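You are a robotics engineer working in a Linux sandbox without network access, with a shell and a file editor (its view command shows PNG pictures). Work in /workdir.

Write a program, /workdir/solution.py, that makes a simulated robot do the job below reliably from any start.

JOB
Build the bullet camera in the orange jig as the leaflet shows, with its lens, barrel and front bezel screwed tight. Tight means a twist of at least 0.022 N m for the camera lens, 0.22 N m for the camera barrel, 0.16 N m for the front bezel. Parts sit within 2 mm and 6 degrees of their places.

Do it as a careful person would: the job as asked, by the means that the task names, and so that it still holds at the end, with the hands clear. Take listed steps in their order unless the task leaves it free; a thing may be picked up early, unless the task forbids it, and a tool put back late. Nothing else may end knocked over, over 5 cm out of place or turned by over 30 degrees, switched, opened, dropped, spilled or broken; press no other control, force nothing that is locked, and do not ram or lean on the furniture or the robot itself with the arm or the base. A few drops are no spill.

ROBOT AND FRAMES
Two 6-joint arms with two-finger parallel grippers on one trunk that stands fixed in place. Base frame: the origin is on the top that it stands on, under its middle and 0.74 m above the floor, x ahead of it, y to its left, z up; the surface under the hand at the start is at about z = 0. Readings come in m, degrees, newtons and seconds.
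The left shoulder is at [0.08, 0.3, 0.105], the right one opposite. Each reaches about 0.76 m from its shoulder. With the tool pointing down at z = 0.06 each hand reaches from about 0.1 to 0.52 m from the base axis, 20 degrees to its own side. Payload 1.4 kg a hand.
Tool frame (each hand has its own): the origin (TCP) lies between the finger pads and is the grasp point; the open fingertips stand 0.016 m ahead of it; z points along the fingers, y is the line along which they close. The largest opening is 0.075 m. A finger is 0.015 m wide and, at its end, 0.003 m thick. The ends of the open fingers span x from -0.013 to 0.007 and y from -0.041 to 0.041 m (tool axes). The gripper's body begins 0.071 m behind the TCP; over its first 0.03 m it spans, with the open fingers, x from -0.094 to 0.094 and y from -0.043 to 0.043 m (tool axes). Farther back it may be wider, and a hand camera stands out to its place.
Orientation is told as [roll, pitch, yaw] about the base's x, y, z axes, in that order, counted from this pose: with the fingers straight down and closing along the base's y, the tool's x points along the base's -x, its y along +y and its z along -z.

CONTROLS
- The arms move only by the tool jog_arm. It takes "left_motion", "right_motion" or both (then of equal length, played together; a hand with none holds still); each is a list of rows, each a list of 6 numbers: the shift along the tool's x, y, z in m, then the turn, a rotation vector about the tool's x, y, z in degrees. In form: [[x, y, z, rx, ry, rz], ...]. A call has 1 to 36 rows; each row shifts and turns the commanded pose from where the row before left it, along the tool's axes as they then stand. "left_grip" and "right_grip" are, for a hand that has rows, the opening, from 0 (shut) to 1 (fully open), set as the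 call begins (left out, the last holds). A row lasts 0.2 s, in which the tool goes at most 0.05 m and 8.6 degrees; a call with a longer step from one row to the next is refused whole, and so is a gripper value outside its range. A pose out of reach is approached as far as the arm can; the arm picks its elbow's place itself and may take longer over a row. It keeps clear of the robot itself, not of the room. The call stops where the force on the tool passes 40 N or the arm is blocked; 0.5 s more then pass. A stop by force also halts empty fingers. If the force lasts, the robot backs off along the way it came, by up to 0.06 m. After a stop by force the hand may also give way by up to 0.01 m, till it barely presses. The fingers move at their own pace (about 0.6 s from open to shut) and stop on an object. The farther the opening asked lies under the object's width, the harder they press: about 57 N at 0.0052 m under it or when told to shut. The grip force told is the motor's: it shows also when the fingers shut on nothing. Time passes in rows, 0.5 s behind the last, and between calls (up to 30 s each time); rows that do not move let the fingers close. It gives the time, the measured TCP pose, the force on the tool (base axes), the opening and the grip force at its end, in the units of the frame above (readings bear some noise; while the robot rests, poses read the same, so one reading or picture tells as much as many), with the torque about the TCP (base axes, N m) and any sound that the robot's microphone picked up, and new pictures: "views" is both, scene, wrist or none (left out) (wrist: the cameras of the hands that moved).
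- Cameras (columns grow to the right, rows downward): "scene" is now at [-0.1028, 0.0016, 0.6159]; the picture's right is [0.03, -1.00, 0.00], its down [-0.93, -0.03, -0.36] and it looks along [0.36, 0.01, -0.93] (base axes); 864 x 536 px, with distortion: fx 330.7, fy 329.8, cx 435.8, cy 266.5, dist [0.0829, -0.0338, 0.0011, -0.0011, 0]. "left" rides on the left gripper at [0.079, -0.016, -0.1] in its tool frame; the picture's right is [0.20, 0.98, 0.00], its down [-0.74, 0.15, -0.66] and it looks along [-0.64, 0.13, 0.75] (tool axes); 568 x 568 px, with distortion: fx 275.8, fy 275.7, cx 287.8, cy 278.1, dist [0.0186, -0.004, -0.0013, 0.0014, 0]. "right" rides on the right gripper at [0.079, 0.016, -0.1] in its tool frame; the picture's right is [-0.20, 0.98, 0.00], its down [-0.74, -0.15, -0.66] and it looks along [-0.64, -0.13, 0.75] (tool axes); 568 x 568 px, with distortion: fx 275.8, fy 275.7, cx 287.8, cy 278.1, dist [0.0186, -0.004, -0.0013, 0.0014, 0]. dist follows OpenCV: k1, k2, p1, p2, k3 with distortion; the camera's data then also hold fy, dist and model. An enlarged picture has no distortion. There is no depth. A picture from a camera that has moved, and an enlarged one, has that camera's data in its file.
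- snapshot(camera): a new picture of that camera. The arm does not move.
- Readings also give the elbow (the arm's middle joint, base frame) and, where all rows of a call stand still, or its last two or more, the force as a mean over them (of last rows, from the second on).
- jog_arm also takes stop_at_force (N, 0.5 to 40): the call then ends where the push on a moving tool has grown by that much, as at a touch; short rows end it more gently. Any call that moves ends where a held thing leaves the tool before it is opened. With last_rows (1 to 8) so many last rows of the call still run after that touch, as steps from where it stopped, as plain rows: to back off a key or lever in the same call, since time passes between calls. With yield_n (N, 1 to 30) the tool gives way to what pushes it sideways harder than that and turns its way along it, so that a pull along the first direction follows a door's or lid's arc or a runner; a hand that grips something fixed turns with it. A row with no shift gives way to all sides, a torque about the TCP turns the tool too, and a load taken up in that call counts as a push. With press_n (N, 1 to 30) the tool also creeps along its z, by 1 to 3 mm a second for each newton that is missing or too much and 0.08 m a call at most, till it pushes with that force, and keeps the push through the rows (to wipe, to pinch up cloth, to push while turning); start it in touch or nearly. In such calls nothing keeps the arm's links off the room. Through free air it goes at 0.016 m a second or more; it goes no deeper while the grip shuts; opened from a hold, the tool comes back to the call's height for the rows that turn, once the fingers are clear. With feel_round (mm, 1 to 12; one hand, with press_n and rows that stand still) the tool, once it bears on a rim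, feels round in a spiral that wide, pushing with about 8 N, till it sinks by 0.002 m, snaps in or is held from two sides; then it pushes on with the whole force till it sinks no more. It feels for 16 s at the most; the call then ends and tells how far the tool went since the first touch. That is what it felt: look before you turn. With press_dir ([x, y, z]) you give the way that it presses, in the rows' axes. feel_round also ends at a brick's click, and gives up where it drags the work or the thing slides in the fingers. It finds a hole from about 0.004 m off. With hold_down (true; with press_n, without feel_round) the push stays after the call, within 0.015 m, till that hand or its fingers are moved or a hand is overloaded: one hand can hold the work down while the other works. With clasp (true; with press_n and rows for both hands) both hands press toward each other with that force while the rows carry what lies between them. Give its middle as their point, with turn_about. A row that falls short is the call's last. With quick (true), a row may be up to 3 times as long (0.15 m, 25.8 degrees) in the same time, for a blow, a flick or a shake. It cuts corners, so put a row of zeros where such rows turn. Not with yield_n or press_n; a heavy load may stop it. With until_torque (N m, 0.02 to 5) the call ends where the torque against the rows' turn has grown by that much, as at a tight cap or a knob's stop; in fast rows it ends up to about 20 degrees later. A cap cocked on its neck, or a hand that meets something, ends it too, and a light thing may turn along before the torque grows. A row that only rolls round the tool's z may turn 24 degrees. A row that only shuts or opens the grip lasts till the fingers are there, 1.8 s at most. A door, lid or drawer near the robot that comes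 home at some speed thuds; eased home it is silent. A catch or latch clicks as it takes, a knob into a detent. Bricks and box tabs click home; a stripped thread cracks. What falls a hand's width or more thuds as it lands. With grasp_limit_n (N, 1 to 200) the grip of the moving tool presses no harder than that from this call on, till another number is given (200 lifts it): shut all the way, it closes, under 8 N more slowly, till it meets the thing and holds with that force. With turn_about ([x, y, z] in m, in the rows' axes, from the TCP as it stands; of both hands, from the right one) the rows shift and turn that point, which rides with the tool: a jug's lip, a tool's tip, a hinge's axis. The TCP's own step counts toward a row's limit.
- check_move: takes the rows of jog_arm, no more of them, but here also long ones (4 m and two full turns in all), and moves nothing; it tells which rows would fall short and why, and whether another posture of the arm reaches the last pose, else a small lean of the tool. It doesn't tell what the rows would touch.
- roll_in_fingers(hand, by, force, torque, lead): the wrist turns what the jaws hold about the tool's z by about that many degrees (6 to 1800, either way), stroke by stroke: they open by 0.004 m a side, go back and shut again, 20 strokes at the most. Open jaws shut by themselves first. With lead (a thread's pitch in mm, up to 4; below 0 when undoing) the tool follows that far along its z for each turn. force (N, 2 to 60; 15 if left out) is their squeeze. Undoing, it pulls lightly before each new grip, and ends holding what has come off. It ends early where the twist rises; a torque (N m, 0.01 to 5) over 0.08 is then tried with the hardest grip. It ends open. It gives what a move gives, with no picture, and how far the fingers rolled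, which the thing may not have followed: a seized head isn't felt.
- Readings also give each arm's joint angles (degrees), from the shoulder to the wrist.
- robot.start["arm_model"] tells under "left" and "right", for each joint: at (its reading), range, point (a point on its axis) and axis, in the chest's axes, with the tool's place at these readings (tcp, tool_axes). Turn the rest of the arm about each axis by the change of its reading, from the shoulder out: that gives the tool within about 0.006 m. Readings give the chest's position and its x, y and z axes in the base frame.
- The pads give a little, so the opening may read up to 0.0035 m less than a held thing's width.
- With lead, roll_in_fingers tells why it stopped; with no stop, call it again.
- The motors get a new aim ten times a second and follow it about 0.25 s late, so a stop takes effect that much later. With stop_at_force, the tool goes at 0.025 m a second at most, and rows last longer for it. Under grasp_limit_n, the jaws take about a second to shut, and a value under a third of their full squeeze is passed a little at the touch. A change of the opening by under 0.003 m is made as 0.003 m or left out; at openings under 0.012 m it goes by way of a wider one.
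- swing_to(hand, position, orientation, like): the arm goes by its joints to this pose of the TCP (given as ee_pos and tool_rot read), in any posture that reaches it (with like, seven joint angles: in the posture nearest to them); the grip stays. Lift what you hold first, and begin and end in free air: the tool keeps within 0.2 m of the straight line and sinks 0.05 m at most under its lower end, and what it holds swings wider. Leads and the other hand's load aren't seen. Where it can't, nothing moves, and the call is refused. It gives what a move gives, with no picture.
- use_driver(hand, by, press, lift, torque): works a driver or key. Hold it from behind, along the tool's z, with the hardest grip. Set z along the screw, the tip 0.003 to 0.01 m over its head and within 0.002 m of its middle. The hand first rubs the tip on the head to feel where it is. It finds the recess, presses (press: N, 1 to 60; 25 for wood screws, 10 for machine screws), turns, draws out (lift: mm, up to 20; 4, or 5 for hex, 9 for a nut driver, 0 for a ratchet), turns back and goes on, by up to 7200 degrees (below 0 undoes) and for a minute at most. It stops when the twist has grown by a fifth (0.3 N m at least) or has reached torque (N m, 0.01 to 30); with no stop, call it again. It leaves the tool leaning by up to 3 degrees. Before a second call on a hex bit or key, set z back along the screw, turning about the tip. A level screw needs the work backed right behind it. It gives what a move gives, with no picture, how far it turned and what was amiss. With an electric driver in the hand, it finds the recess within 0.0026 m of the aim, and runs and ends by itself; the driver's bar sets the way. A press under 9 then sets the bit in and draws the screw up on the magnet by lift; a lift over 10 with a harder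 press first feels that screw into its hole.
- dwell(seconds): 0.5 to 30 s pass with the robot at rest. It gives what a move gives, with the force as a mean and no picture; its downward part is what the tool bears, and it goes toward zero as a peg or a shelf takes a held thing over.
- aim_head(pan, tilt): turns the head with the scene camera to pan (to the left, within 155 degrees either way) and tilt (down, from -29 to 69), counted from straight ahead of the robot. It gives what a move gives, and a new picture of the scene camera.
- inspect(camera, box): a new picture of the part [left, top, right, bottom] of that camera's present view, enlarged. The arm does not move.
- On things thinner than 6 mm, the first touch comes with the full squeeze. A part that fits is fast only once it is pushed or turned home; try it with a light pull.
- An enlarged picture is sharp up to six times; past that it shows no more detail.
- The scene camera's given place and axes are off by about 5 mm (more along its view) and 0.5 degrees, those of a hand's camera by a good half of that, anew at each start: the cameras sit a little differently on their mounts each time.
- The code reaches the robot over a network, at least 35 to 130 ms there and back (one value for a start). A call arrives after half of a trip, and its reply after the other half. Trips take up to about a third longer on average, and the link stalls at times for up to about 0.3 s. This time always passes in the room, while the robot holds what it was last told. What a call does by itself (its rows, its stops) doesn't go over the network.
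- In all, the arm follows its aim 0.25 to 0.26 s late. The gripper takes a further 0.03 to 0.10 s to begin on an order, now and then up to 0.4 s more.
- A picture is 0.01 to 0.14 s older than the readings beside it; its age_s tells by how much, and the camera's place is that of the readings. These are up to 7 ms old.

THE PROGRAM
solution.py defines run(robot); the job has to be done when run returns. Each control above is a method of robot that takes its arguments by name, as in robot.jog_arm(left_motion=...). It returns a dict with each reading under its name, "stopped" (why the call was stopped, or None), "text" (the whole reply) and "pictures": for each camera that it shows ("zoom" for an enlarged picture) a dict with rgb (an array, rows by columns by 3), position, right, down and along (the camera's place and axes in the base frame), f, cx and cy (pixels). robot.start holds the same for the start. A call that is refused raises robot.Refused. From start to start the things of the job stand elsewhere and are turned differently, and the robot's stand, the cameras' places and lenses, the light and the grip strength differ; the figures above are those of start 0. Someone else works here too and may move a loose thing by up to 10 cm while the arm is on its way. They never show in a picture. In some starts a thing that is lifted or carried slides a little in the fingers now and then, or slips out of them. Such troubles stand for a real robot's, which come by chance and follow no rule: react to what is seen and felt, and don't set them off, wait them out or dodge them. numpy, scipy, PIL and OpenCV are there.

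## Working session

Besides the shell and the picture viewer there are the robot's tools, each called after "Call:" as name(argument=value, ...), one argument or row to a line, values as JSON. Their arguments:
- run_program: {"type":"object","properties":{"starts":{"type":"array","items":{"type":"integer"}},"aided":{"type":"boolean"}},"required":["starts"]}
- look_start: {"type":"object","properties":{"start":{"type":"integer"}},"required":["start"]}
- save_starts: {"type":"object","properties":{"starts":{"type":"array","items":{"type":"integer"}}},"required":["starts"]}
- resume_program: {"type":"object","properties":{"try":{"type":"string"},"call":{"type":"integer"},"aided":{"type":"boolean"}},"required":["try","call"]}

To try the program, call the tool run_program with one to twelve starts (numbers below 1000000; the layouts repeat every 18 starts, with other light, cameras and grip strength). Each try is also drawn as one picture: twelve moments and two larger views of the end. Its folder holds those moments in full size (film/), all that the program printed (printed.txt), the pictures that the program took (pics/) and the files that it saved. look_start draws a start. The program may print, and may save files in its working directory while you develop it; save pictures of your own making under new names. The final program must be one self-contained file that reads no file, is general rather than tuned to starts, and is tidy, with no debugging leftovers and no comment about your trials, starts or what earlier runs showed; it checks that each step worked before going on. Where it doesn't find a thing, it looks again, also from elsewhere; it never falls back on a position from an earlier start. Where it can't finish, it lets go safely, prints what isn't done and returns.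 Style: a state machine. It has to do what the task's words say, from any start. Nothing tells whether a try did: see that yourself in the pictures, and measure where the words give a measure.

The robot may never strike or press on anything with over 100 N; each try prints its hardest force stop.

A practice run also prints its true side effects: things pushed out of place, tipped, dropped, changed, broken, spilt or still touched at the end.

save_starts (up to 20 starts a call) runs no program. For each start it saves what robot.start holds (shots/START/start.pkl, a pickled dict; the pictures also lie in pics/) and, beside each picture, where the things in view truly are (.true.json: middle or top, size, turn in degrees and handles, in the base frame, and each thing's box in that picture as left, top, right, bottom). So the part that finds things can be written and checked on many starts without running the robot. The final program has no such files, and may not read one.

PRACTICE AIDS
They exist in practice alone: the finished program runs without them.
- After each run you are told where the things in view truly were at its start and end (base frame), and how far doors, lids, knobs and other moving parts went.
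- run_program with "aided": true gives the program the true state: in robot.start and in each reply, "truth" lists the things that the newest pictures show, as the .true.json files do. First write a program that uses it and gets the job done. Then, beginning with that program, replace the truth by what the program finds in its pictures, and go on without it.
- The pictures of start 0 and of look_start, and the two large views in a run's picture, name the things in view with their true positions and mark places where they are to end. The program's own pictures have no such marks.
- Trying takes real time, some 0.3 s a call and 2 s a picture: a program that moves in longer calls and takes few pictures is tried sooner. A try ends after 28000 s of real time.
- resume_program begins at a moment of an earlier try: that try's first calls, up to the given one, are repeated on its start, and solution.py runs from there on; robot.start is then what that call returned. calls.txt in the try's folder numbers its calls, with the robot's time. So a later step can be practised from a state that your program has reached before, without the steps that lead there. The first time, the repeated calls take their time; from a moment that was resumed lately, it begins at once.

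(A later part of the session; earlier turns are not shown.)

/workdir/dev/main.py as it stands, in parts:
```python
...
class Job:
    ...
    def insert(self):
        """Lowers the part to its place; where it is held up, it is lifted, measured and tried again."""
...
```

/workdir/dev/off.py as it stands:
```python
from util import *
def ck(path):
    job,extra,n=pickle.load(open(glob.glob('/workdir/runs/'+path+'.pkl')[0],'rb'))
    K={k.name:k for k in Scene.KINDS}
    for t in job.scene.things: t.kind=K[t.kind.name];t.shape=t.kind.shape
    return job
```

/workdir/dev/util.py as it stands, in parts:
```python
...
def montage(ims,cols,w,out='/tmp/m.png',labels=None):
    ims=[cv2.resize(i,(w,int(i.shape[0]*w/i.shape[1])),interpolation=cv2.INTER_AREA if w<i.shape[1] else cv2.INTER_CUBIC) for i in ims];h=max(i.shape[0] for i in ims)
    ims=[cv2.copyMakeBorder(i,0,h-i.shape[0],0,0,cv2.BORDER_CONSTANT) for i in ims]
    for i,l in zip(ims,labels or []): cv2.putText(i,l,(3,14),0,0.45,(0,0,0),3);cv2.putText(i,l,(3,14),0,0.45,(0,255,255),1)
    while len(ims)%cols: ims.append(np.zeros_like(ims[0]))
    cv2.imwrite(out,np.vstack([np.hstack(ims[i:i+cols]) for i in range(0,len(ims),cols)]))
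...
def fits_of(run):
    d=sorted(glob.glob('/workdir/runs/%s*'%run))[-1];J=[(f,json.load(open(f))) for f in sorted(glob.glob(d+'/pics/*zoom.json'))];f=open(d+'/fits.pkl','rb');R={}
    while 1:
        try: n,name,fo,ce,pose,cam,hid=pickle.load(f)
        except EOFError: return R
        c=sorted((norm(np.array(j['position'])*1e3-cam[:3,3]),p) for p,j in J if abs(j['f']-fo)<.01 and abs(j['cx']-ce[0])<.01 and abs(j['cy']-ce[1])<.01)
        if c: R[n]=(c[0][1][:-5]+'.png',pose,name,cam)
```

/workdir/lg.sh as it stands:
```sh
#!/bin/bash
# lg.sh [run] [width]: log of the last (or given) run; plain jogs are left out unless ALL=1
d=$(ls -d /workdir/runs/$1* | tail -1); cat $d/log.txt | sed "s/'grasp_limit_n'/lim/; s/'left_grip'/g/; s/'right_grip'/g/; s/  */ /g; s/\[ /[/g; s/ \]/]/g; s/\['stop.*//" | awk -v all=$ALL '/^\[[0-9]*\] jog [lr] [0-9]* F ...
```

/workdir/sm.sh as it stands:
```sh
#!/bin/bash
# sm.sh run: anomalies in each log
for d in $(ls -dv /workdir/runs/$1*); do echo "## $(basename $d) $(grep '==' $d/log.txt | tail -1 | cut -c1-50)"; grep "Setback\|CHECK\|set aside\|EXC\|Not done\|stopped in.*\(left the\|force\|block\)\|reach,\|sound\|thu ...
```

Call:
run_program(
  starts=[18,20,25,31,33,3,4,6,8,9,11,12],
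  aided=true,
)

```text
start 18: the program ran to its end; ended at 574 s after 348 calls; force stops 0; side effects: none; picture: runs/040_start18/film.png
truly, at the start (base frame, m): tail cap middle [0.056, -0.112, 0.039], turned -115.0 degrees; sealing ring middle [0.245, 0.192, 0.018], turned -73.0 degrees; power board middle [0.19, 0.084, 0.021], turned -73.0 degrees; sensor board middle [0.108, 0.179, 0.012], turned -83.0 degrees; diode ring middle [0.27, 0.108, 0.019], turned -73.0 degrees; lens hood middle [0.152, -0.049, 0.009], turned 90.0 degrees; brass spacer middle [0.139, -0.129, 0.006], turned 50.0 degrees; nylon spacer middle [0.434, -0.064, 0.007], turned 65.0 degrees; brass spacer middle [0.164, -0.238, 0.006], turned 5.0 degrees; nylon spacer middle [0.302, -0.019, 0.007], turned 174.0 degrees; camera lens middle [0.299, -0.363, 0.008], turned -97.0 degrees; camera barrel middle [0.378, -0.411, 0.033], turned 67.0 degrees; front bezel middle [0.376, -0.181, 0.007], turned 25.0 degrees; blue relay middle [0.348, 0.39, 0.018], turned -82.0 degrees; output plug middle [0.26, 0.292, 0.019], turned -90.0 degrees; output plug middle [0.26, 0.334, 0.019], turned -90.0 degrees
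truly, at the end (base frame, m): tail cap middle [0.227, -0.12, 0.049], turned -90.0 degrees; sealing ring middle [0.227, -0.12, 0.035], turned -73.0 degrees; power board middle [0.228, -0.12, 0.054], turned -90.0 degrees; sensor board middle [0.108, 0.179, 0.012], turned -83.0 degrees; diode ring middle [0.27, 0.108, 0.019], turned -73.0 degrees; lens hood middle [0.152, -0.049, 0.009], turned 90.0 degrees; brass spacer middle [0.227, -0.103, 0.057], turned 78.0 degrees; nylon spacer middle [0.434, -0.064, 0.007], turned 65.0 degrees; brass spacer middle [0.227, -0.137, 0.057], turned -12.0 degrees; nylon spacer middle [0.302, -0.019, 0.007], turned 174.0 degrees; camera lens middle [0.299, -0.363, 0.008], turned -97.0 degrees; camera barrel middle [0.378, -0.411, 0.033], turned 67.0 degrees; front bezel middle [0.376, -0.181, 0.007], turned 25.0 degrees; pink fuse middle [0.196, 0.418, 0.017], turned -90.0 degrees; red fuse middle [0.196, 0.376, 0.017], turned -90.0 degrees; output plug middle [0.26, 0.418, 0.019], turned -90.0 degrees
Setback: no free way was found for the right hand.
Setback: no free way was found for the right hand.
Setback: no free way was found for the right hand.
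Setback: no free way was found for the right hand.
Setback: no free way was found for the right hand.
Setback: the right arm was stopped: out of reach.
Setback: no free way was found for the right hand.
Setback: the right arm was stopped: out of reach.
Setback: no free way was found for the right hand.
Setback: the right arm was stopped: out of reach.
Setback: no free way was found for the right hand.
Setback: no free way was found for the right hand.
Setback: no free way was found for the right hand.
Not done: sensor board, camera lens, nylon spacer, nylon spacer, diode ring, lens hood, camera barrel, front b

start 20: the program ran to its end; ended at 618 s after 413 calls; force stops 0; side effects: none; picture: runs/040_start20/film.png
truly, at the start (base frame, m): tail cap middle [0.417, -0.119, 0.039], turned 138.0 degrees; sealing ring middle [0.314, 0.253, 0.018], turned -105.0 degrees; power board middle [0.21, 0.19, 0.021], turned -105.0 degrees; sensor board middle [0.296, 0.049, 0.025], turned -22.0 degrees; diode ring middle [0.291, 0.168, 0.019], turned -105.0 degrees; lens hood middle [0.215, -0.324, 0.009], turned 140.0 degrees; brass spacer middle [0.459, 0.001, 0.006], turned 59.0 degrees; nylon spacer middle [0.455, -0.265, 0.007], turned 15.0 degrees; brass spacer middle [0.134, -0.118, 0.006], turned -22.0 degrees; nylon spacer middle [0.482, 0.056, 0.007], turned -96.0 degrees; camera lens middle [0.123, -0.184, 0.015], turned -74.0 degrees; camera barrel middle [0.381, -0.234, 0.033], turned 88.0 degrees; front bezel middle [0.385, -0.002, 0.007], turned 19.0 degrees; ribbed parts board middle [0.262, 0.221, 0.008], turned -105.0 degrees; output plug middle [0.31, 0.442, 0.019], turned -90.0 degrees; peg board middle [0.278, -0.16,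 0.008], turned -90.0 degrees
truly, at the end (base frame, m): tail cap middle [0.278, 0.031, 0.049], turned -90.0 degrees; sealing ring middle [0.279, 0.03, 0.035], turned 136.0 degrees; power board middle [0.278, 0.03, 0.054], turned -90.0 degrees; sensor board middle [0.278, 0.031, 0.069], turned -90.0 degrees; diode ring middle [0.291, 0.168, 0.019], turned -105.0 degrees; lens hood middle [0.215, -0.324, 0.009], turned 140.0 degrees; nylon spacer middle [0.482, 0.056, 0.007], turned -96.0 degrees; camera lens middle [0.15, -0.26, 0.009], turned 21.0 degrees; camera barrel middle [0.381, -0.234, 0.033], turned 88.0 degrees; front bezel middle [0.385, -0.002, 0.007], turned 19.0 degrees; purple fuse middle [0.246, 0.484, 0.017], turned -90.0 degrees; orange fuse middle [0.246, 0.442, 0.017], turned -90.0 degrees; fuse stand middle [0.278, 0.505, 0.008], turned -90.0 degrees; output plug middle [0.31, 0.484, 0.019], turned -90.0 degrees; output plug middle [0.31, 0.442, 0.019], turned -90.0 degrees; output plug middle [0.31, 0.526, 0.019], turned -90.0 degrees
The sensor board was set aside.
Setback: no free way was found for the left hand.
Setback: the camera lens lies otherwise than it seemed to.
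Setback: no free way was found for the left hand.
Setback: no free way was found for the left hand.
Setback: no free way was found for the left hand.
Setback: no free way was found for the left hand.
Setback: no free way was found for the left hand.
Setback: no free way was found for the left hand.
Setback: no free way was found for the left hand.
Setback: no free way was found for the left hand.
Setback: no free way was found for the left hand.
Setback: no free way was found for the left hand.
Setback: no free way was found for the left hand.
Not done: camera lens, nylon spacer, nylon spacer, diode ring, lens hood, camera barrel, front bezel.

start 25: the program ran to its end; ended at 612 s after 426 calls; force stops 0; side effects: none; picture: runs/040_start25/film.png
truly, at the start (base frame, m): tail cap middle [0.114, -0.035, 0.039], turned 127.0 degrees; sealing ring middle [0.34, 0.288, 0.018], turned -97.0 degrees; power board middle [0.245, 0.212, 0.021], turned -97.0 degrees; sensor board middle [0.141, 0.239, 0.007], turned 101.0 degrees; diode ring middle [0.328, 0.201, 0.019], turned -97.0 degrees; lens hood middle [0.184, 0.123, 0.009], turned -154.0 degrees; brass spacer middle [0.102, -0.178, 0.006], turned 74.0 degrees; nylon spacer middle [0.284, -0.298, 0.007], turned -70.0 degrees; brass spacer middle [0.157, -0.099, 0.006], turned -29.0 degrees; nylon spacer middle [0.226, 0.028, 0.017], turned 65.0 degrees; camera lens middle [0.165, -0.211, 0.008], turned -92.0 degrees; camera barrel middle [0.334, -0.229, 0.033], turned 95.0 degrees; front bezel middle [0.391, 0.048, 0.007], turned -101.0 degrees; ribbed parts board middle [0.292, 0.25, 0.008], turned -97.0 degrees; peg board middle [0.232, -0.161, 0.008], turned -94.0 degrees;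 white stock carton middle [0.618, 0.41, 0.04], turned -95.0 degrees
truly, at the end (base frame, m): tail cap middle [0.229, 0.03, 0.049], turned 90.0 degrees; sealing ring middle [0.228, 0.031, 0.035], turned -158.0 degrees; power board middle [0.229, 0.03, 0.054], turned -90.0 degrees; sensor board middle [0.141, 0.239, 0.007], turned 101.0 degrees; diode ring middle [0.328, 0.201, 0.019], turned -97.0 degrees; lens hood middle [0.184, 0.123, 0.009], turned -154.0 degrees; brass spacer middle [0.229, 0.013, 0.057], turned -29.0 degrees; nylon spacer middle [0.284, -0.298, 0.007], turned -70.0 degrees; brass spacer middle [0.229, 0.047, 0.057], turned 1.0 degrees; nylon spacer middle [0.126, 0.065, 0.007], turned -7.0 degrees; camera lens middle [0.165, -0.211, 0.008], turned -92.0 degrees; camera barrel middle [0.347, -0.278, 0.033], turned 94.0 degrees; front bezel middle [0.391, 0.048, 0.007], turned -101.0 degrees; orange fuse middle [0.196, 0.442, 0.017], turned -90.0 degrees; fuse stand middle [0.228, 0.505, 0.008], turned -90.0 degrees; output plug middle [0.26, 0.484, 0.019], turned -90.0 degrees
The nylon spacer was set aside.
Setback: the left arm was stopped: stopped in row 7 (left hand): the held thing left the tool; the commanded p
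Setback: no free way was found for the right hand.
Setback: no free way was found for the right hand.
Setback: no free way was found for the right hand.
Setback: no free way was found for the right hand.
Setback: no free way was found for the right hand.
Setback: no free way was found for the right hand.
Setback: the right arm was stopped: out of reach.
Setback: no free way was found for the right hand.
Setback: the fingers did not get round the sensor board.
Setback: no free way was found for the right hand.
Setback: no free way was found for the right hand.
Setback: no free way was found for the right hand.
Setback: the right arm was stopped: out of reach.
Not done: sensor board, camera lens, nylon spacer, nylon spacer, diode ring, lens hood, camera barrel, front b

start 31: the program ran to its end; ended at 674 s after 493 calls; force stops 0; side effects: none; picture: runs/040_start31/film.png
truly, at the start (base frame, m): tail cap middle [0.172, 0.071, 0.039], turned 177.0 degrees; sealing ring middle [0.41, 0.233, 0.018], turned -91.0 degrees; power board middle [0.324, 0.147, 0.021], turned -91.0 degrees; sensor board middle [0.393, 0.059, 0.007], turned 98.0 degrees; diode ring middle [0.408, 0.145, 0.019], turned -91.0 degrees; lens hood middle [0.342, -0.01, 0.009], turned -118.0 degrees; brass spacer middle [0.55, -0.307, 0.006], turned -164.0 degrees; nylon spacer middle [0.4, -0.167, 0.007], turned 18.0 degrees; brass spacer middle [0.366, -0.142, 0.006], turned -79.0 degrees; nylon spacer middle [0.338, 0.065, 0.007], turned 17.0 degrees; camera lens middle [0.187, -0.189, 0.011], turned -170.0 degrees; camera barrel middle [0.415, -0.309, 0.033], turned 107.0 degrees; front bezel middle [0.318, -0.211, 0.007], turned -70.0 degrees; ribbed parts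 board middle [0.367, 0.19, 0.008], turned -91.0 degrees; output plug middle [0.31, 0.392, 0.019], turned -90.0 degrees; output plug middle [0.31, 0.434, 0.019], turned -90.0 degrees
truly, at the end (base frame, m): tail cap middle [0.277, -0.02, 0.049], turned 90.0 degrees; sealing ring middle [0.278, -0.02, 0.035], turned -47.0 degrees; power board middle [0.277, -0.021, 0.054], turned -90.0 degrees; sensor board middle [0.277, -0.02, 0.069], turned 90.0 degrees; diode ring middle [0.408, 0.145, 0.019], turned -91.0 degrees; lens hood middle [0.342, -0.01, 0.009], turned -118.0 degrees; nylon spacer middle [0.4, -0.167, 0.007], turned 18.0 degrees; nylon spacer middle [0.338, 0.065, 0.007], turned 17.0 degrees; camera lens middle [0.187, -0.189, 0.011], turned -170.0 degrees; camera barrel middle [0.415, -0.309, 0.033], turned 107.0 degrees; front bezel middle [0.318, -0.211, 0.007], turned -70.0 degrees; red fuse middle [0.246, 0.476, 0.017], turned -90.0 degrees; purple fuse middle [0.246, 0.434, 0.017], turned -90.0 degrees; orange fuse middle [0.246, 0.392, 0.017], turned -90.0 degrees; fuse stand middle [0.278, 0.455, 0.008], turned -90.0 degrees; output plug middle [0.31, 0.476, 0.019], turned -90.0 degrees
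Setback: the fingers did not get round the camera lens.
Setback: the fingers did not get round the camera lens.
Setback: the fingers did not get round the camera lens.
Setback: the fingers did not get round the camera lens.
Setback: the fingers did not get round the camera lens.
Setback: the fingers did not get round the camera lens.
Setback: the fingers did not get round the camera lens.
Setback: the fingers did not get round the camera lens.
Setback: the fingers did not get round the camera lens.
Setback: the fingers did not get round the camera lens.
Setback: the fingers did not get round the camera lens.
Setback: the fingers did not get round the camera lens.
Setback: the fingers did not get round the camera lens.
Not done: camera lens, nylon spacer, nylon spacer, diode ring, lens hood, camera barrel, front bezel.

start 33: the program ran to its end; ended at 1338 s after 909 calls; force stops 0; side effects: none; picture: runs/040_start33/film.png
truly, at the start (base frame, m): tail cap middle [0.462, -0.149, 0.039], turned 127.0 degrees; sealing ring middle [0.356, 0.188, 0.018], turned -104.0 degrees; power board middle [0.253, 0.124, 0.021], turned -104.0 degrees; sensor board middle [0.299, 0.012, 0.007], turned 10.0 degrees; diode ring middle [0.335, 0.103, 0.019], turned -104.0 degrees; lens hood middle [0.323, -0.114, 0.013], turned 77.0 degrees; brass spacer middle [0.292, -0.358, 0.006], turned -112.0 degrees; nylon spacer middle [0.359, -0.279, 0.007], turned -50.0 degrees; brass spacer middle [0.181, -0.238, 0.014], turned 143.0 degrees; nylon spacer middle [0.191, -0.132, 0.007], turned -69.0 degrees; camera lens middle [0.373, -0.223, 0.015], turned 17.0 degrees; camera barrel middle [0.458, -0.318, 0.033], turned 87.0 degrees; front bezel middle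 [0.431, -0.027, 0.007], turned -117.0 degrees; output plug middle [0.31, 0.342, 0.019], turned -90.0 degrees; output plug middle [0.31, 0.384, 0.019], turned -90.0 degrees; blue relay middle [0.398, 0.44, 0.018], turned -82.0 degrees
truly, at the end (base frame, m): tail cap middle [0.278, -0.069, 0.049], turned 90.0 degrees; sealing ring middle [0.278, -0.07, 0.035], turned -42.0 degrees; power board middle [0.278, -0.069, 0.054], turned -90.0 degrees; sensor board middle [0.278, -0.069, 0.069], turned 89.0 degrees; diode ring middle [0.451, 0.112, 0.003], turned 118.0 degrees; lens hood middle [0.323, -0.114, 0.013], turned 77.0 degrees; nylon spacer middle [0.278, -0.086, 0.071], turned -96.0 degrees; nylon spacer middle [0.278, -0.052, 0.071], turned -51.0 degrees; camera lens middle [0.278, -0.069, 0.085], turned 76.0 degrees; camera barrel middle [0.458, -0.318, 0.033], turned 87.0 degrees; front bezel middle [0.431, -0.027, 0.007], turned -117.0 degrees; pink fuse middle [0.246, 0.468, 0.017], turned -90.0 degrees; red fuse middle [0.246, 0.426, 0.017], turned -90.0 degrees; purple fuse middle [0.246, 0.384, 0.017], turned -90.0 degrees; fuse stand middle [0.278, 0.405, 0.008], turned -90.0 degrees; orange fuse middle [0.246, 0.342, 0.017], turned -90.0 degrees
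Setback: the diode ring does not go on.
Setback: the diode ring does not go on.
Setback: the diode ring does not go on.
Setback: there is no place to put the diode ring down.
Setback: there is no place to put the diode ring down.
Setback: there is no place to put the diode ring down.
The diode ring was set aside.
Setback: the diode ring does not go on.
Setback: the diode ring does not go on.
Not done: diode ring, lens hood, camera barrel, front bezel.

start 3: the program ran to its end; ended at 653 s after 240 calls; force stops 0; side effects: none; picture: runs/040_start3/film.png
truly, at the start (base frame, m): tail cap middle [0.425, -0.207, 0.039], turned 121.0 degrees; sealing ring middle [0.293, 0.2, 0.018], turned -99.0 degrees; power board middle [0.197, 0.125, 0.021], turned -99.0 degrees; sensor board middle [0.494, 0.03, 0.014], turned 21.0 degrees; diode ring middle [0.28, 0.113, 0.019], turned -99.0 degrees; lens hood middle [0.139, -0.177, 0.009], turned 97.0 degrees; brass spacer middle [0.448, -0.427, 0.006], turned 121.0 degrees; nylon spacer middle [0.374, -0.469, 0.007], turned -83.0 degrees; brass spacer middle [0.485, -0.111, 0.006], turned -40.0 degrees; nylon spacer middle [0.261, -0.151, 0.007], turned 5.0 degrees; camera lens middle [0.24, -0.3, 0.024], turned 91.0 degrees; camera barrel middle [0.383, -0.334, 0.033], turned 124.0 degrees; front bezel middle [0.443, 0.036, 0.007], turned 145.0 degrees; output plug middle [0.31, 0.342, 0.019], turned -90.0 degrees; output plug middle [0.31, 0.384, 0.019], turned -90.0 degrees; blue relay middle [0.398, 0.44, 0.018], turned -82.0 degrees
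truly, at the end (base frame, m): tail cap middle [0.277, -0.071, 0.049], turned 90.0 degrees; sealing ring middle [0.278, -0.07, 0.041], turned -37.0 degrees; power board middle [0.197, 0.125, 0.021], turned -99.0 degrees; sensor board middle [0.494, 0.03, 0.014], turned 21.0 degrees; diode ring middle [0.28, 0.113, 0.019], turned -99.0 degrees; lens hood middle [0.139, -0.177, 0.009], turned 97.0 degrees; brass spacer middle [0.448, -0.427, 0.006], turned 121.0 degrees; nylon spacer middle [0.374, -0.469, 0.007], turned -83.0 degrees; brass spacer middle [0.485, -0.111, 0.006], turned -40.0 degrees; nylon spacer middle [0.261, -0.151, 0.007], turned 5.0 degrees; camera lens middle [0.24, -0.3, 0.024], turned 91.0 degrees; camera barrel middle [0.383, -0.334, 0.033], turned 124.0 degrees; front bezel middle [0.443, 0.036, 0.007], turned 145.0 degrees; pink fuse middle [0.246, 0.468, 0.017], turned -90.0 degrees; red fuse middle [0.246, 0.426, 0.017], turned -90.0 degrees; purple fuse middle [0.246, 0.384, 0.017], turned -90.0 degrees
Setback: the sealing ring does not sit in its place.
Setback: there is no way to take the sealing ring.
Setback: there is no way to take the sealing ring.
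Setback: there is no way to take the sealing ring.
Setback: there is no way to take the sealing ring.
Setback: there is no way to take the sealing ring.
Setback: there is no way to take the sealing ring.
Setback: there is no way to take the sealing ring.
Setback: there is no way to take the sealing ring.
Setback: there is no way to take the sealing ring.
Setback: there is no way to take the sealing ring.
Setback: there is no way to take the sealing ring.
Setback: there is no way to take the sealing ring.
Not done: sealing ring, power board, brass spacer, brass spacer, sensor board, camera lens, nylon spacer, nylo

start 4: the program ran to its end; ended at 558 s after 435 calls; force stops 0; side effects: none; picture: runs/040_start4/film.png
truly, at the start (base frame, m): tail cap middle [0.278, -0.142, 0.039], turned -178.0 degrees; sealing ring middle [0.383, 0.222, 0.018], turned -67.0 degrees; power board middle [0.341, 0.108, 0.021], turned -67.0 degrees; sensor board middle [0.337, -0.025, 0.01], turned -176.0 degrees; diode ring middle [0.418, 0.141, 0.019], turned -67.0 degrees; lens hood middle [0.486, -0.35, 0.009], turned 103.0 degrees; brass spacer middle [0.443, -0.117, 0.006], turned 48.0 degrees; nylon spacer middle [0.158, -0.147, 0.007], turned 65.0 degrees; nylon spacer middle [0.168, 0.001, 0.007], turned 65.0 degrees; camera lens middle [0.228, -0.298, 0.023], turned 180.0 degrees; camera barrel middle [0.426, -0.267, 0.033], turned 51.0 degrees; front bezel middle [0.375, -0.145, 0.007], turned 154.0 degrees; output plug middle [0.31, 0.342, 0.019], turned -90.0 degrees; output plug middle [0.31, 0.384, 0.019], turned -90.0 degrees; blue relay middle [0.398, 0.44, 0.018], turned -82.0 degrees; ribbed parts board middle [0.362, 0.165, 0.008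], turned -67.0 degrees
truly, at the end (base frame, m): tail cap middle [0.278, -0.07, 0.049], turned 90.0 degrees; sealing ring middle [0.278, -0.07, 0.035], turned -35.0 degrees; power board middle [0.278, -0.069, 0.054], turned -90.0 degrees; sensor board middle [0.337, -0.025, 0.01], turned -176.0 degrees; diode ring middle [0.418, 0.141, 0.019], turned -67.0 degrees; lens hood middle [0.486, -0.35, 0.009], turned 103.0 degrees; brass spacer middle [0.278, -0.053, 0.057], turned -177.0 degrees; nylon spacer middle [0.158, -0.147, 0.007], turned 65.0 degrees; brass spacer middle [0.14, -0.319, 0.006], turned -95.0 degrees; nylon spacer middle [0.168, 0.001, 0.007], turned 65.0 degrees; camera lens middle [0.228, -0.298, 0.023], turned 180.0 degrees; camera barrel middle [0.426, -0.267, 0.033], turned 51.0 degrees; front bezel middle [0.375, -0.145, 0.007], turned 154.0 degrees; pink fuse middle [0.246, 0.468, 0.017], turned -90.0 degrees; red fuse middle [0.246, 0.426, 0.017], turned -90.0 degrees; purple fuse middle [0.246, 0.384, 0.017], turned -90.0 degrees
Setback: the brass spacer lies otherwise than it seemed to.
Setback: the brass spacer is not where it was.
Setback: no free way was found for the left hand.
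Setback: no free way was found for the left hand.
Setback: no free way was found for the left hand.
Setback: no free way was found for the left hand.
Setback: no free way was found for the left hand.
Setback: no free way was found for the left hand.
Setback: no free way was found for the left hand.
Setback: no free way was found for the left hand.
Setback: no free way was found for the left hand.
Setback: no free way was found for the left hand.
Setback: no free way was found for the left hand.
Setback: no free way was found for the left hand.
Not done: brass spacer, sensor board, camera lens, nylon spacer, nylon spacer, diode ring, lens hood, camera b

start 6: the program ran to its end; ended at 1543 s after 1015 calls; force stops 0; side effects: none; picture: runs/040_start6/film.png
truly, at the start (base frame, m): tail cap middle [0.471, -0.034, 0.039], turned 76.0 degrees; sealing ring middle [0.427, 0.312, 0.018], turned -114.0 degrees; power board middle [0.315, 0.265, 0.021], turned -114.0 degrees; sensor board middle [0.296, -0.003, 0.007], turned -30.0 degrees; diode ring middle [0.392, 0.232, 0.019], turned -114.0 degrees; lens hood middle [0.154, -0.175, 0.009], turned 32.0 degrees; brass spacer middle [0.205, -0.011, 0.006], turned -123.0 degrees; nylon spacer middle [0.194, -0.128, 0.007], turned 147.0 degrees; brass spacer middle [0.349, -0.054, 0.006], turned 23.0 degrees; nylon spacer middle [0.42, -0.09, 0.007], turned 93.0 degrees; camera lens middle [0.299, -0.125, 0.023], turned 13.0 degrees; camera barrel middle [0.388, -0.199, 0.033], turned 140.0 degrees; front bezel middle [0.371, 0.024, 0.007], turned 134.0 degrees; ribbed parts board middle [0.371, 0.289, 0.008], turned -114.0 degrees; peg board middle [0.278, -0.11, 0.008], turned -90.0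 degrees; leaflet middle [0.626, 0.134, 0.133], turned -88.0 degrees
truly, at the end (base frame, m): tail cap middle [0.278, 0.08, 0.049], turned -92.0 degrees; sealing ring middle [0.279, 0.08, 0.035], turned 140.0 degrees; power board middle [0.278, 0.08, 0.054], turned -93.0 degrees; diode ring middle [0.278, 0.08, 0.081], turned 88.0 degrees; camera barrel middle [0.278, 0.08, 0.069], turned 167.0 degrees; front bezel middle [0.278, 0.08, 0.102], turned 84.0 degrees; orange fuse middle [0.246, 0.492, 0.017], turned -90.0 degrees; fuse stand middle [0.278, 0.555, 0.008], turned -90.0 degrees; output plug middle [0.31, 0.492, 0.019], turned -90.0 degrees; output plug middle [0.31, 0.534, 0.019], turned -90.0 degrees; blue relay middle [0.398, 0.59, 0.018], turned -82.0 degrees; ribbed parts board middle [0.371, 0.289, 0.008], turned -114.0 degrees; power unit chassis middle [0.313, 0.8, 0.011], turned -90.0 degrees; peg board middle [0.278, -0.11, 0.008], turned -90.0 degrees
Setback: the tail cap does not go on.
Setback: the tail cap does not go on.
Setback: the right hand met something.
The tail cap was set aside.
Setback: no free way was found for the left hand.
The camera is built.

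start 8: the program ran to its end; ended at 1136 s after 495 calls; force stops 0; side effects: none; picture: runs/040_start8/film.png
truly, at the start (base frame, m): tail cap middle [0.155, -0.05, 0.039], turned -86.0 degrees; sealing ring middle [0.295, 0.184, 0.018], turned -67.0 degrees; power board middle [0.251, 0.07, 0.021], turned -67.0 degrees; sensor board middle [0.303, -0.046, 0.01], turned -20.0 degrees; diode ring middle [0.328, 0.103, 0.019], turned -67.0 degrees; lens hood middle [0.397, -0.175, 0.009], turned -158.0 degrees; brass spacer middle [0.465, -0.363, 0.006], turned -113.0 degrees; nylon spacer middle [0.138, -0.217, 0.007], turned -152.0 degrees; brass spacer middle [0.446, -0.115, 0.006], turned 70.0 degrees; nylon spacer middle [0.17, -0.123, 0.007], turned 72.0 degrees; camera lens middle [0.292, -0.368, 0.023], turned -173.0 degrees; camera barrel middle [0.298, -0.447, 0.033], turned 83.0 degrees; front bezel middle [0.408, -0.042, 0.007], turned -48.0 degrees; output plug middle [0.31, 0.292, 0.019], turned -90.0 degrees; blue relay middle [0.398, 0.39, 0.018], turned -82.0 degrees; output plug middle [0.31, 0.334, 0.019], turned -90.0 degrees
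truly, at the end (base frame, m): tail cap middle [0.278, -0.12, 0.049], turned -92.0 degrees; sealing ring middle [0.278, -0.12, 0.035], turned -56.0 degrees; power board middle [0.278, -0.12, 0.054], turned -92.0 degrees; sensor board middle [0.278, -0.12, 0.069], turned 86.0 degrees; diode ring middle [0.328, 0.103, 0.019], turned -68.0 degrees; lens hood middle [0.397, -0.175, 0.009], turned -158.0 degrees; nylon spacer middle [0.138, -0.217, 0.007], turned -152.0 degrees; nylon spacer middle [0.17, -0.123, 0.007], turned 72.0 degrees; camera lens middle [0.278, -0.12, 0.085], turned -87.0 degrees; camera barrel middle [0.298, -0.447, 0.033], turned 83.0 degrees; front bezel middle [0.408, -0.042, 0.007], turned -48.0 degrees; pink fuse middle [0.246, 0.418, 0.017], turned -90.0 degrees; red fuse middle [0.246, 0.376, 0.017], turned -90.0 degrees; purple fuse middle [0.246, 0.334, 0.017], turned -90.0 degrees; output plug middle [0.31, 0.418, 0.019], turned -90.0 degrees; fuse stand middle [0.278, 0.355, 0.008], turned -90.0 degrees
Setback: there is no way to take the nylon spacer.
Setback: there is no way to take the nylon spacer.
Setback: there is no way to take the nylon spacer.
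Setback: there is no way to take the nylon spacer.
Setback: there is no way to take the nylon spacer.
Setback: there is no way to take the nylon spacer.
Setback: there is no way to take the nylon spacer.
Setback: there is no way to take the nylon spacer.
Setback: there is no way to take the nylon spacer.
Setback: there is no way to take the nylon spacer.
Setback: there is no way to take the nylon spacer.
Setback: there is no way to take the nylon spacer.
Setback: there is no way to take the nylon spacer.
Not done: nylon spacer, nylon spacer, diode ring, lens hood, camera barrel, front bezel.

start 9: the program ran to its end; ended at 212 s after 144 calls; force stops 0; side effects: none; picture: runs/040_start9/film.png
truly, at the start (base frame, m): tail cap middle [0.418, -0.055, 0.039], turned -114.0 degrees; sealing ring middle [0.366, 0.364, 0.018], turned -97.0 degrees; power board middle [0.271, 0.287, 0.021], turned -97.0 degrees; sensor board middle [0.383, 0.163, 0.007], turned -80.0 degrees; diode ring middle [0.355, 0.277, 0.019], turned -97.0 degrees; lens hood middle [0.404, -0.222, 0.009], turned -36.0 degrees; brass spacer middle [0.182, -0.181, 0.006], turned 80.0 degrees; nylon spacer middle [0.354, 0.089, 0.007], turned -67.0 degrees; brass spacer middle [0.215, 0.015, 0.006], turned 120.0 degrees; nylon spacer middle [0.353, -0.322, 0.007], turned -69.0 degrees; camera lens middle [0.364, -0.128, 0.015], turned -55.0 degrees; camera barrel middle [0.51, -0.156, 0.033], turned 63.0 degrees; front bezel middle [0.418, 0.078, 0.007], turned 102.0 degrees; ribbed parts board middle [0.318, 0.326, 0.008], turned -97.0 degrees; leaflet middle [0.599, 0.153, 0.133], turned -88.0 degrees; peg board middle [0.278, -0.11, 0.008], turned -90.0 degrees
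truly, at the end (base frame, m): tail cap middle [0.138, -0.001, 0.039], turned 37.0 degrees; sealing ring middle [0.366, 0.364, 0.018], turned -97.0 degrees; power board middle [0.271, 0.287, 0.021], turned -97.0 degrees; sensor board middle [0.383, 0.163, 0.007], turned -80.0 degrees; diode ring middle [0.355, 0.277, 0.019], turned -97.0 degrees; lens hood middle [0.404, -0.222, 0.009], turned -36.0 degrees; brass spacer middle [0.182, -0.181, 0.006], turned 80.0 degrees; nylon spacer middle [0.354, 0.089, 0.007], turned -67.0 degrees; brass spacer middle [0.215, 0.015, 0.006], turned 120.0 degrees; nylon spacer middle [0.353, -0.322, 0.007], turned -69.0 degrees; camera lens middle [0.364, -0.128, 0.015], turned -55.0 degrees; camera barrel middle [0.51, -0.156, 0.033], turned 63.0 degrees; front bezel middle [0.418, 0.078, 0.007], turned 102.0 degrees; ribbed parts board middle [0.318, 0.326, 0.008], turned -97.0 degrees; orange fuse middle [0.246, 0.492, 0.017], turned -90.0 degrees; red fuse middle [0.246, 0.576, 0.017], turned -90.0 degrees
Setback: the right hand met something.
Setback: the right hand met something.
Setback: the left arm was stopped: out of reach.
Setback: no free way was found for the left hand.
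Setback: no free way was found for the left hand.
Setback: no free way was found for the left hand.
Setback: no free way was found for the left hand.
Setback: no free way was found for the left hand.
Not done: tail cap, sealing ring, power board, brass spacer, brass spacer, sensor board, camera lens, nylon sp

start 11: the program ran to its end; ended at 1347 s after 775 calls; force stops 0; side effects: none; picture: runs/040_start11/film.png
truly, at the start (base frame, m): tail cap middle [0.469, -0.063, 0.039], turned 174.0 degrees; sealing ring middle [0.391, 0.357, 0.018], turned -100.0 degrees; power board middle [0.294, 0.285, 0.021], turned -100.0 degrees; sensor board middle [0.176, 0.066, 0.007], turned 101.0 degrees; diode ring middle [0.377, 0.271, 0.019], turned -100.0 degrees; lens hood middle [0.341, 0.034, 0.009], turned 17.0 degrees; brass spacer middle [0.418, -0.125, 0.006], turned 31.0 degrees; nylon spacer middle [0.111, -0.113, 0.007], turned -95.0 degrees; brass spacer middle [0.488, 0.097, 0.006], turned 136.0 degrees; nylon spacer middle [0.352, 0.171, 0.007], turned 96.0 degrees; camera lens middle [0.222, -0.131, 0.024], turned 87.0 degrees; camera barrel middle [0.386, -0.226, 0.033], turned 61.0 degrees; front bezel middle [0.354, -0.039, 0.007], turned 38.0 degrees; ribbed parts board middle [0.343, 0.321, 0.008], turned -100.0 degrees; peg board middle [0.248, -0.082, 0.008], turned -93.0 degrees; leaflet middle [0.623, 0.088, 0.133], turned -91.0 degrees
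truly, at the end (base frame, m): tail cap middle [0.278, 0.08, 0.049], turned 88.0 degrees; sealing ring middle [0.278, 0.08, 0.035], turned 142.0 degrees; power board middle [0.278, 0.08, 0.054], turned -92.0 degrees; diode ring middle [0.278, 0.08, 0.081], turned 88.0 degrees; brass spacer middle [0.279, 0.097, 0.057], turned 107.0 degrees; nylon spacer middle [0.279, 0.097, 0.071], turned -146.0 degrees; camera barrel middle [0.278, 0.08, 0.069], turned 90.0 degrees; front bezel middle [0.278, 0.08, 0.102], turned -10.0 degrees; orange fuse middle [0.246, 0.492, 0.017], turned -90.0 degrees; fuse stand middle [0.278, 0.555, 0.008], turned -90.0 degrees; output plug middle [0.31, 0.492, 0.019], turned -90.0 degrees; output plug middle [0.31, 0.534, 0.019], turned -90.0 degrees; ribbed parts board middle [0.343, 0.321, 0.008], turned -100.0 degrees; blue relay middle [0.398, 0.59, 0.018], turned -82.0 degrees; power unit chassis middle [0.313, 0.8, 0.011], turned -90.0 degrees; peg board middle [0.248, -0.083, 0.008], turned -93.0 degrees
The camera is built.

start 12: the program ran to its end; ended at 1654 s after 886 calls; force stops 0; side effects: none; picture: runs/040_start12/film.png
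truly, at the start (base frame, m): tail cap middle [0.371, -0.224, 0.039], turned -65.0 degrees; sealing ring middle [0.398, 0.278, 0.018], turned -109.0 degrees; power board middle [0.29, 0.221, 0.021], turned -109.0 degrees; sensor board middle [0.427, 0.073, 0.021], turned 75.0 degrees; diode ring middle [0.369, 0.194, 0.019], turned -109.0 degrees; lens hood middle [0.402, -0.012, 0.009], turned -19.0 degrees; brass spacer middle [0.452, -0.202, 0.006], turned 0.0 degrees; nylon spacer middle [0.479, 0.087, 0.007], turned -33.0 degrees; brass spacer middle [0.105, 0.032, 0.006], turned 148.0 degrees; nylon spacer middle [0.37, -0.05, 0.007], turned 24.0 degrees; camera lens middle [0.243, -0.187, 0.024], turned 94.0 degrees; camera barrel middle [0.433, -0.109, 0.033], turned -156.0 degrees; front bezel middle [0.412, 0.09, 0.007], turned 108.0 degrees; ribbed parts board middle [0.344, 0.25, 0.008], turned -109.0 degrees; output plug middle [0.31, 0.442, 0.019], turned -90.0 degrees; peg board middle [0.263, -0.135, 0.008], turned -86.0 degrees
truly, at the end (base frame, m): tail cap middle [0.278, 0.03, 0.049], turned 88.0 degrees; sealing ring middle [0.278, 0.031, 0.035], turned 128.0 degrees; power board middle [0.278, 0.03, 0.054], turned -92.0 degrees; sensor board middle [0.278, 0.029, 0.069], turned 88.0 degrees; diode ring middle [0.278, 0.029, 0.081], turned -92.0 degrees; nylon spacer middle [0.278, 0.013, 0.071], turned -8.0 degrees; camera barrel middle [0.278, 0.03, 0.069], turned -143.0 degrees; front bezel middle [0.278, 0.03, 0.102], turned 119.0 degrees; purple fuse middle [0.246, 0.484, 0.017], turned -90.0 degrees; orange fuse middle [0.246, 0.442, 0.017], turned -90.0 degrees; fuse stand middle [0.278, 0.505, 0.008], turned -90.0 degrees;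 output plug middle [0.31, 0.484, 0.019], turned -90.0 degrees; output plug middle [0.31, 0.442, 0.019], turned -90.0 degrees; output plug middle [0.31, 0.526, 0.019], turned -90.0 degrees; blue relay middle [0.398, 0.54, 0.018], turned -82.0 degrees; ribbed parts board middle [0.344, 0.25, 0.008], turned -109.0 degrees
Setback: the tail cap is not where it was.
Setback: the sensor board lies otherwise than it seemed to.
Setback: there is no way to take the sensor board.
Setback: there is no way to take the sensor board.
Setback: there is no way to take the sensor board.
Setback: there is no way to take the sensor board.
Setback: there is no way to take the sensor board.
Setback: there is no way to take the sensor board.
Setback: there is no way to take the sensor board.
Setback: there is no way to take the sensor board.
The sensor board was set aside.
Setback: no free way was found for the left hand.
Setback: the front bezel lies otherwise than it seemed to.
The camera is built.
```

```bash
cd /workdir; ./sm.sh 040 150 7
```

```text
## 040_start3 [236] == finish 1 sealing ring r 1895s  [278. -70.
[139] SAY Setback: the sealing ring does not sit in its place.
[146] SAY Setback: there is no way to take the sealing ring.
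[155] SAY Setback: there is no way to take the sealing ring.
[164] SAY Setback: there is no way to take the sealing ring.
[173] SAY Setback: there is no way to take the sealing ring.
[180] SAY Setback: there is no way to take the sealing ring.
[189] SAY Setback: there is no way to take the sealing ring.
## 040_start4 [433] == finish 4 brass spacer l 1188s  [278. -53.
[210] SAY Setback: the brass spacer lies otherwise than it seemed to.
[259] SAY Setback: the brass spacer is not where it was.
[376] CHECK left hand would fall short: row 23, 24 (row 23: the arm would meet the other arm; short by 0.025 m and 2.0 degrees; no clear posture reach
[377] CHECK left hand would fall short: row 23, 24 (row 23: the arm would meet the other arm; short by 0.033 m and 3.0 degrees; no clear posture reach
[378] CHECK left hand would fall short: row 23, 24 (row 23: the arm would meet the other arm; short by 0.036 m and 3.0 degrees; no clear posture reach
[378] SAY Setback: no free way was found for the left hand.
[381] CHECK left hand would fall short: row 23, 24 (row 23: the arm would meet the other arm; short by 0.028 m and 3.0 degrees; no clear posture reach
## 040_start6 [1011] == finish 13 front bezel l 2743s  [278.  80
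[153] SAY Setback: the tail cap does not go on.
[231] SAY Setback: the tail cap does not go on.
[243] SAY Setback: the right hand met something.
[254] SAY The tail cap was set aside.
[755] CHECK left hand would fall short: row 21 (row 21: the arm would meet the other arm; short by 0.006 m and 2.0 degrees; no clear posture reaches t
[756] CHECK left hand would fall short: row 21 (row 21: the arm would meet the other arm; short by 0.01 m and 3.0 degrees; no clear posture reaches th
[757] CHECK left hand would fall short: row 21, 22, 23, 24 (row 21: the arm would meet the other arm; short by 0.018 m and 2.0 degrees; no clear postu
## 040_start8 [491] == finish 7 nylon spacer r 2080s  [ 138. -21
[431] SAY Setback: there is no way to take the nylon spacer.
[436] SAY Setback: there is no way to take the nylon spacer.
[441] SAY Setback: there is no way to take the nylon spacer.
[446] SAY Setback: there is no way to take the nylon spacer.
[451] SAY Setback: there is no way to take the nylon spacer.
[456] SAY Setback: there is no way to take the nylon spacer.
[461] SAY Setback: there is no way to take the nylon spacer.
## 040_start9 [134] == set_aside 0 tail cap r 423s  [278.  80. 1
[71] SAY Setback: the right hand met something.
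[78] SAY Setback: the right hand met something.
[106] jog l 29 w50.0 0.1 t 171.9 ["left hand out of reach, approached as far as the arm can: row 22 (row 22: the arm can't take that pose from this po
[106] SAY Setback: the left arm was stopped: out of reach.
[110] CHECK left hand would fall short: row 1, 2, 3, 4, 5, 6, 7, 8, 9, 10, 11, 12, 13, 14, 15 (row 1: joint 4 at its end (1 is at the shoulder); short
[111] CHECK left hand would fall short: row 1, 2, 3, 4, 5, 6, 7, 8, 9, 10, 11, 12, 13, 14, 15 (row 1: joint 4 at its end (1 is at the shoulder); short
[112] CHECK left hand would fall short: row 1, 2, 3, 4, 5, 6, 7, 8, 9, 10, 11, 12, 13, 14 (row 1: joint 4 at its end (1 is at the shoulder); short by 
## 040_start11 [771] == finish 13 front bezel l 2478s  [278.  80.
## 040_start12 [882] == finish 13 front bezel l 3591s  [278.  30.
[85] SAY Setback: the tail cap is not where it was.
[323] SAY Setback: the sensor board lies otherwise than it seemed to.
[328] SAY Setback: there is no way to take the sensor board.
[333] SAY Setback: there is no way to take the sensor board.
[338] SAY Setback: there is no way to take the sensor board.
[343] SAY Setback: there is no way to take the sensor board.
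[348] SAY Setback: there is no way to take the sensor board.
## 040_start18 [344] == finish 5 sensor board r 1084s  [108. 179.
[282] CHECK right hand would fall short: row 22, 23, 24 (row 22: the arm would meet the other arm; short by 0.029 m and 3.0 degrees; no clear posture 
[283] CHECK right hand would fall short: row 21, 22, 23, 24 (row 21: the arm would meet the other arm; short by 0.038 m and 5.0 degrees; no clear post
[284] CHECK right hand would fall short: row 21, 22, 23, 24 (row 21: the arm would meet the other arm; short by 0.009 m and 1.0 degrees; no clear post
[284] SAY Setback: no free way was found for the right hand.
[287] CHECK right hand would fall short: row 22, 23, 24 (row 22: the arm would meet the other arm; short by 0.03 m and 4.0 degrees; no clear posture r
[288] CHECK right hand would fall short: row 21, 22, 23, 24 (row 21: the arm would meet the other arm; short by 0.039 m and 5.0 degrees; no clear post
[289] CHECK right hand would fall short: row 21, 22, 23, 24 (row 21: the arm would meet the other arm; short by 0.009 m and 1.0 degrees; no clear post
## 040_start20 [411] == finish 6 camera lens l 1206s  [ 150. -260
[93] SAY The sensor board was set aside.
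[341] CHECK left hand would fall short: row 20, 21, 22, 23, 24 (row 20: the arm would meet the other arm; short by 0.006 m and 2.0 degrees; no clear p
[342] CHECK left hand would fall short: row 21, 22, 23, 24 (row 21: the arm would meet the other arm; short by 0.018 m and 6.0 degrees; no clear postu
[343] CHECK left hand would fall short: row 20, 21, 22, 23, 24 (row 20: the arm would meet the other arm; short by 0.014 m and 5.0 degrees; no clear p
[343] SAY Setback: no free way was found for the left hand.
[354] SAY Setback: the camera lens lies otherwise than it seemed to.
[359] CHECK left hand would fall short: row 23 (row 23: the arm would meet the other arm; short by 0.006 m and 0.0 degrees; another posture of the arm
## 040_start25 [422] == finish 5 sensor board r 1138s  [141. 239.
[94] SAY The nylon spacer was set aside.
[149] jog l 25 w0.0 43.9 t 230.7 stopped in row 7 (left hand): the held thing left the tool; the commanded pose is now the measured one 
[149] SAY Setback: the left arm was stopped: stopped in row 7 (left hand): the held thing left the tool; the commanded pose is now the measured one.
[347] CHECK right hand would fall short: row 22, 23, 24 (row 22: the arm would meet the other arm; short by 0.013 m and 1.0 degrees; no clear posture 
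[348] CHECK right hand would fall short: row 21, 22, 23, 24 (row 21: the arm would meet the other arm; short by 0.012 m and 1.0 degrees; no clear post
[349] CHECK right hand would fall short: row 20, 21, 22, 23, 24 (row 20: the arm would meet the other arm; short by 0.018 m and 1.0 degrees; no clear 
[349] SAY Setback: no free way was found for the right hand.
## 040_start31 [489] == finish 6 camera lens r 1111s  [ 187. -189
[341] SAY Setback: the fingers did not get round the camera lens.
[353] SAY Setback: the fingers did not get round the camera lens.
[366] SAY Setback: the fingers did not get round the camera lens.
[378] SAY Setback: the fingers did not get round the camera lens.
[390] SAY Setback: the fingers did not get round the camera lens.
[403] SAY Setback: the fingers did not get round the camera lens.
[415] SAY Setback: the fingers did not get round the camera lens.
## 040_start33 [903] == set_aside 9 diode ring r 2218s  [278. -65
[566] SAY Setback: the diode ring does not go on.
[639] SAY Setback: the diode ring does not go on.
[711] SAY Setback: the diode ring does not go on.
[714] SAY Setback: there is no place to put the diode ring down.
[717] SAY Setback: there is no place to put the diode ring down.
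[720] SAY Setback: there is no place to put the diode ring down.
[732] SAY The diode ring was set aside.
```

```bash
cd /workdir
ALL=1 ./lg.sh 040_start9 210 | sed -n '/^\[6[89]\]/p;/^\[7[01]\]/p;/^\[10[3-9]\]/p' | cut -c1-230; echo; ./lg.sh 040_start31 150 | sed -n '/^\[33[0-9]\]/p;/^\[34[01]\]/p;/^\[35[0-3]\]/p'; ./lg.sh 040_start31 150 | grep "plan camera lens" | head -3
```

```text
[68] jog r 24 F [0.6, 0.4, 0.8] [0.02, -0.02, -0.04] w50.0 0.1 t 109.4 
[69] jog r 2 {lim: 200, g: 0.88} F [4.5, 3.3, 1.9] [-0.02, 0.01, 0.04] w65.9 0.0 t 110.7 
[70] see r tail cap ok s0.74 v1.00 m1.0 [-1.2 1.5 -1.4] [421.7 -56.8 1.2] t0.5 y65.4 #45
[70] == grasp 0 tail cap r 281s [418. -55. 39.] t0 y-114.0
[71] jog r 4 F [1.7, 0.4, 0.3] [0.26, -0.24, 0.0] w65.9 0.0 t 112.7 
[71] settled [-0.6 0. 9.2] [9.5 0.1 -1.6] 0.02
[71] SAY Setback: the right hand met something.
[71] == recover 0 tail cap r 282s [418. -55. 39.] t0 y-114.0
[103] see r jig ok s0.84 v0.62 m3.4 [1.3 1.5 1.8] [281.3 80. -0.] t0.0 y89.5 #50
[103] see r tail cap ok s0.73 v0.93 m15.9 [0. -3.2 3.4] [284. 77.8 19.7] t0.1 y-90.9 #51
[104] jog r 1 F [3.7, 7.6, 1.4] [-0.07, -0.04, -0.05] w56.2 27.3 t 164.0 
[106] jog l 29 F [-1.2, -0.4, 1.9] [0.03, 0.07, 0.08] w50.0 0.1 t 171.9 ["left hand out of reach, approached as far as the arm can: row 22 (row 22: the arm can't take that pose from this posture; short by 0.021
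[106] SAY Setback: the left arm was stopped: out of reach.
[106] == recover 0 tail cap r 344s [279. 81. 59.] t1 y90.0
[107] jog r 2 {lim: 30, g: 0.0} F [-0.8, -1.5, -1.7] [0.05, -0.01, -0.01] w56.2 27.3 t 173.0 
[107] == lift 0 tail cap r 346s [279. 81. 59.] t1 y90.0
[108] jog r 6 F [-1.5, -4.5, -2.4] [0.02, -0.05, 0.0] w56.2 27.1 t 174.8 
[109] see r tail cap ok s0.73 v0.92 m0.4 [0. -0.1 0.6] [282.1 81.7 44.2] t0.3 y-90.4 #52
[109] == set_aside 0 tail cap r 351s [279. 82. 82.] t1 y90.0

[334] jog r 2 {lim: 200, g: 0.33} F [0.7, -0.1, -0.6] [0.01, -0.01, -0.02] w24.5 0.1 t 469.1 
[335] see r camera lens ok s0.80 v1.00 m0.7 [0.5 -0.4 -0.9] [170. -183.2 15.6] t102.9 y33.6 #157
[335] == grasp 6 camera lens r 889s [187. -189. 11.] t103 y-170.0
[336] settled [-0.5 -1.1 11.7] [-0.5 0.8 0.3] -0.15
[337] see r camera lens ok s0.77 v1.00 m0.6 [-0.1 0.3 -1.2] [170. -183.1 14.6] t102.7 y33.6 #158
[341] lower 11.0 errs [1.1 1.7 4.7]
[341] SAY Setback: the fingers did not get round the camera lens.
[341] == recover 6 camera lens r 895s [187. -189. 11.] t103 y-170.0
[353] lower 10.8 errs [0.6 1.7 4.5]
[353] SAY Setback: the fingers did not get round the camera lens.
[353] == recover 6 camera lens r 913s [187. -189. 11.] t103 y-170.0
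[329] plan camera lens 15.1 1.1s ('right', 'lean 58', '[-9. 17. 136. 61. -34. 38.]', '[39. -17. 140. 3. -31. -20.]')
[343] plan camera lens 14.4 4.3s ('right', 'lean 58', '[-7. 16. 138. 59. -34. 40.]', '[40. -16. 141. 1. -30. -19.]')
[355] plan camera lens 16.7 3.8s ('right', 'lean 58', '[-7. 16. 138. 59. -34. 40.]', '[40. -16. 141. 1. -30. -19.]')
```

```bash
cd /workdir && ALL=1 ./lg.sh 040_start31 130 | sed -n '/^\[339\]/p;/^\[34[01]\] jog/p'; ls runs/040_start31/film | tr '\n' ' '; cat > /tmp/q.py <<'EOT'
import sys; sys.path.insert(0,'/workdir/dev')
from off import *
j=ck('040_start31/ck/341');s=j.scene;h=j.hand
print(j.part.middle,inv(h.pose)[:3]@np.r_[j.part.middle,1],[(t.kind.name,gap(h.shape,h.pose,[(t.shape,t.pose)]).round(1)) for t in s.things if gap(h.shape,h.pose,[(t.shape,t.pose)])<29])
R=fits_of('040_start31');ims=[cv2.imread(R[158][0])]
fs=sorted(glob.glob('/workdir/runs/040_start31/film/*'));ims+=[cv2.imread(f) for f in fs[8:10]]
montage(ims,3,600)
EOT
python3 /tmp/q.py
```

```text
[339] jog r 3 F [1.3, -0.3, -1.0] [-0.01, 0.04, 0.01] w24.5 0.2 t 473.1 
[340] jog r 3 F [-1.0, -0.9, 8.4] [-0.85, -0.31, 0.3] w24.5 0.0 t 474.3 
[341] jog r 3 F [3.3, -0.5, 13.5] [-1.38, -0.62, 0.5] w24.2 0.0 t 475.5 
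00_0s.png 01_19s.png 02_55s.png 03_83s.png 04_125s.png 05_160s.png 06_222s.png 07_277s.png 08_380s.png 09_471s.png 10_611s.png 11_674s.png [ 178.12 -195.24   11.29] [-0.48 -0.99 26.86] [('peg board', np.float64(13.1)), ('front bezel', np.float64(23.7)), ('camera lens', np.float64(3.9))]
```

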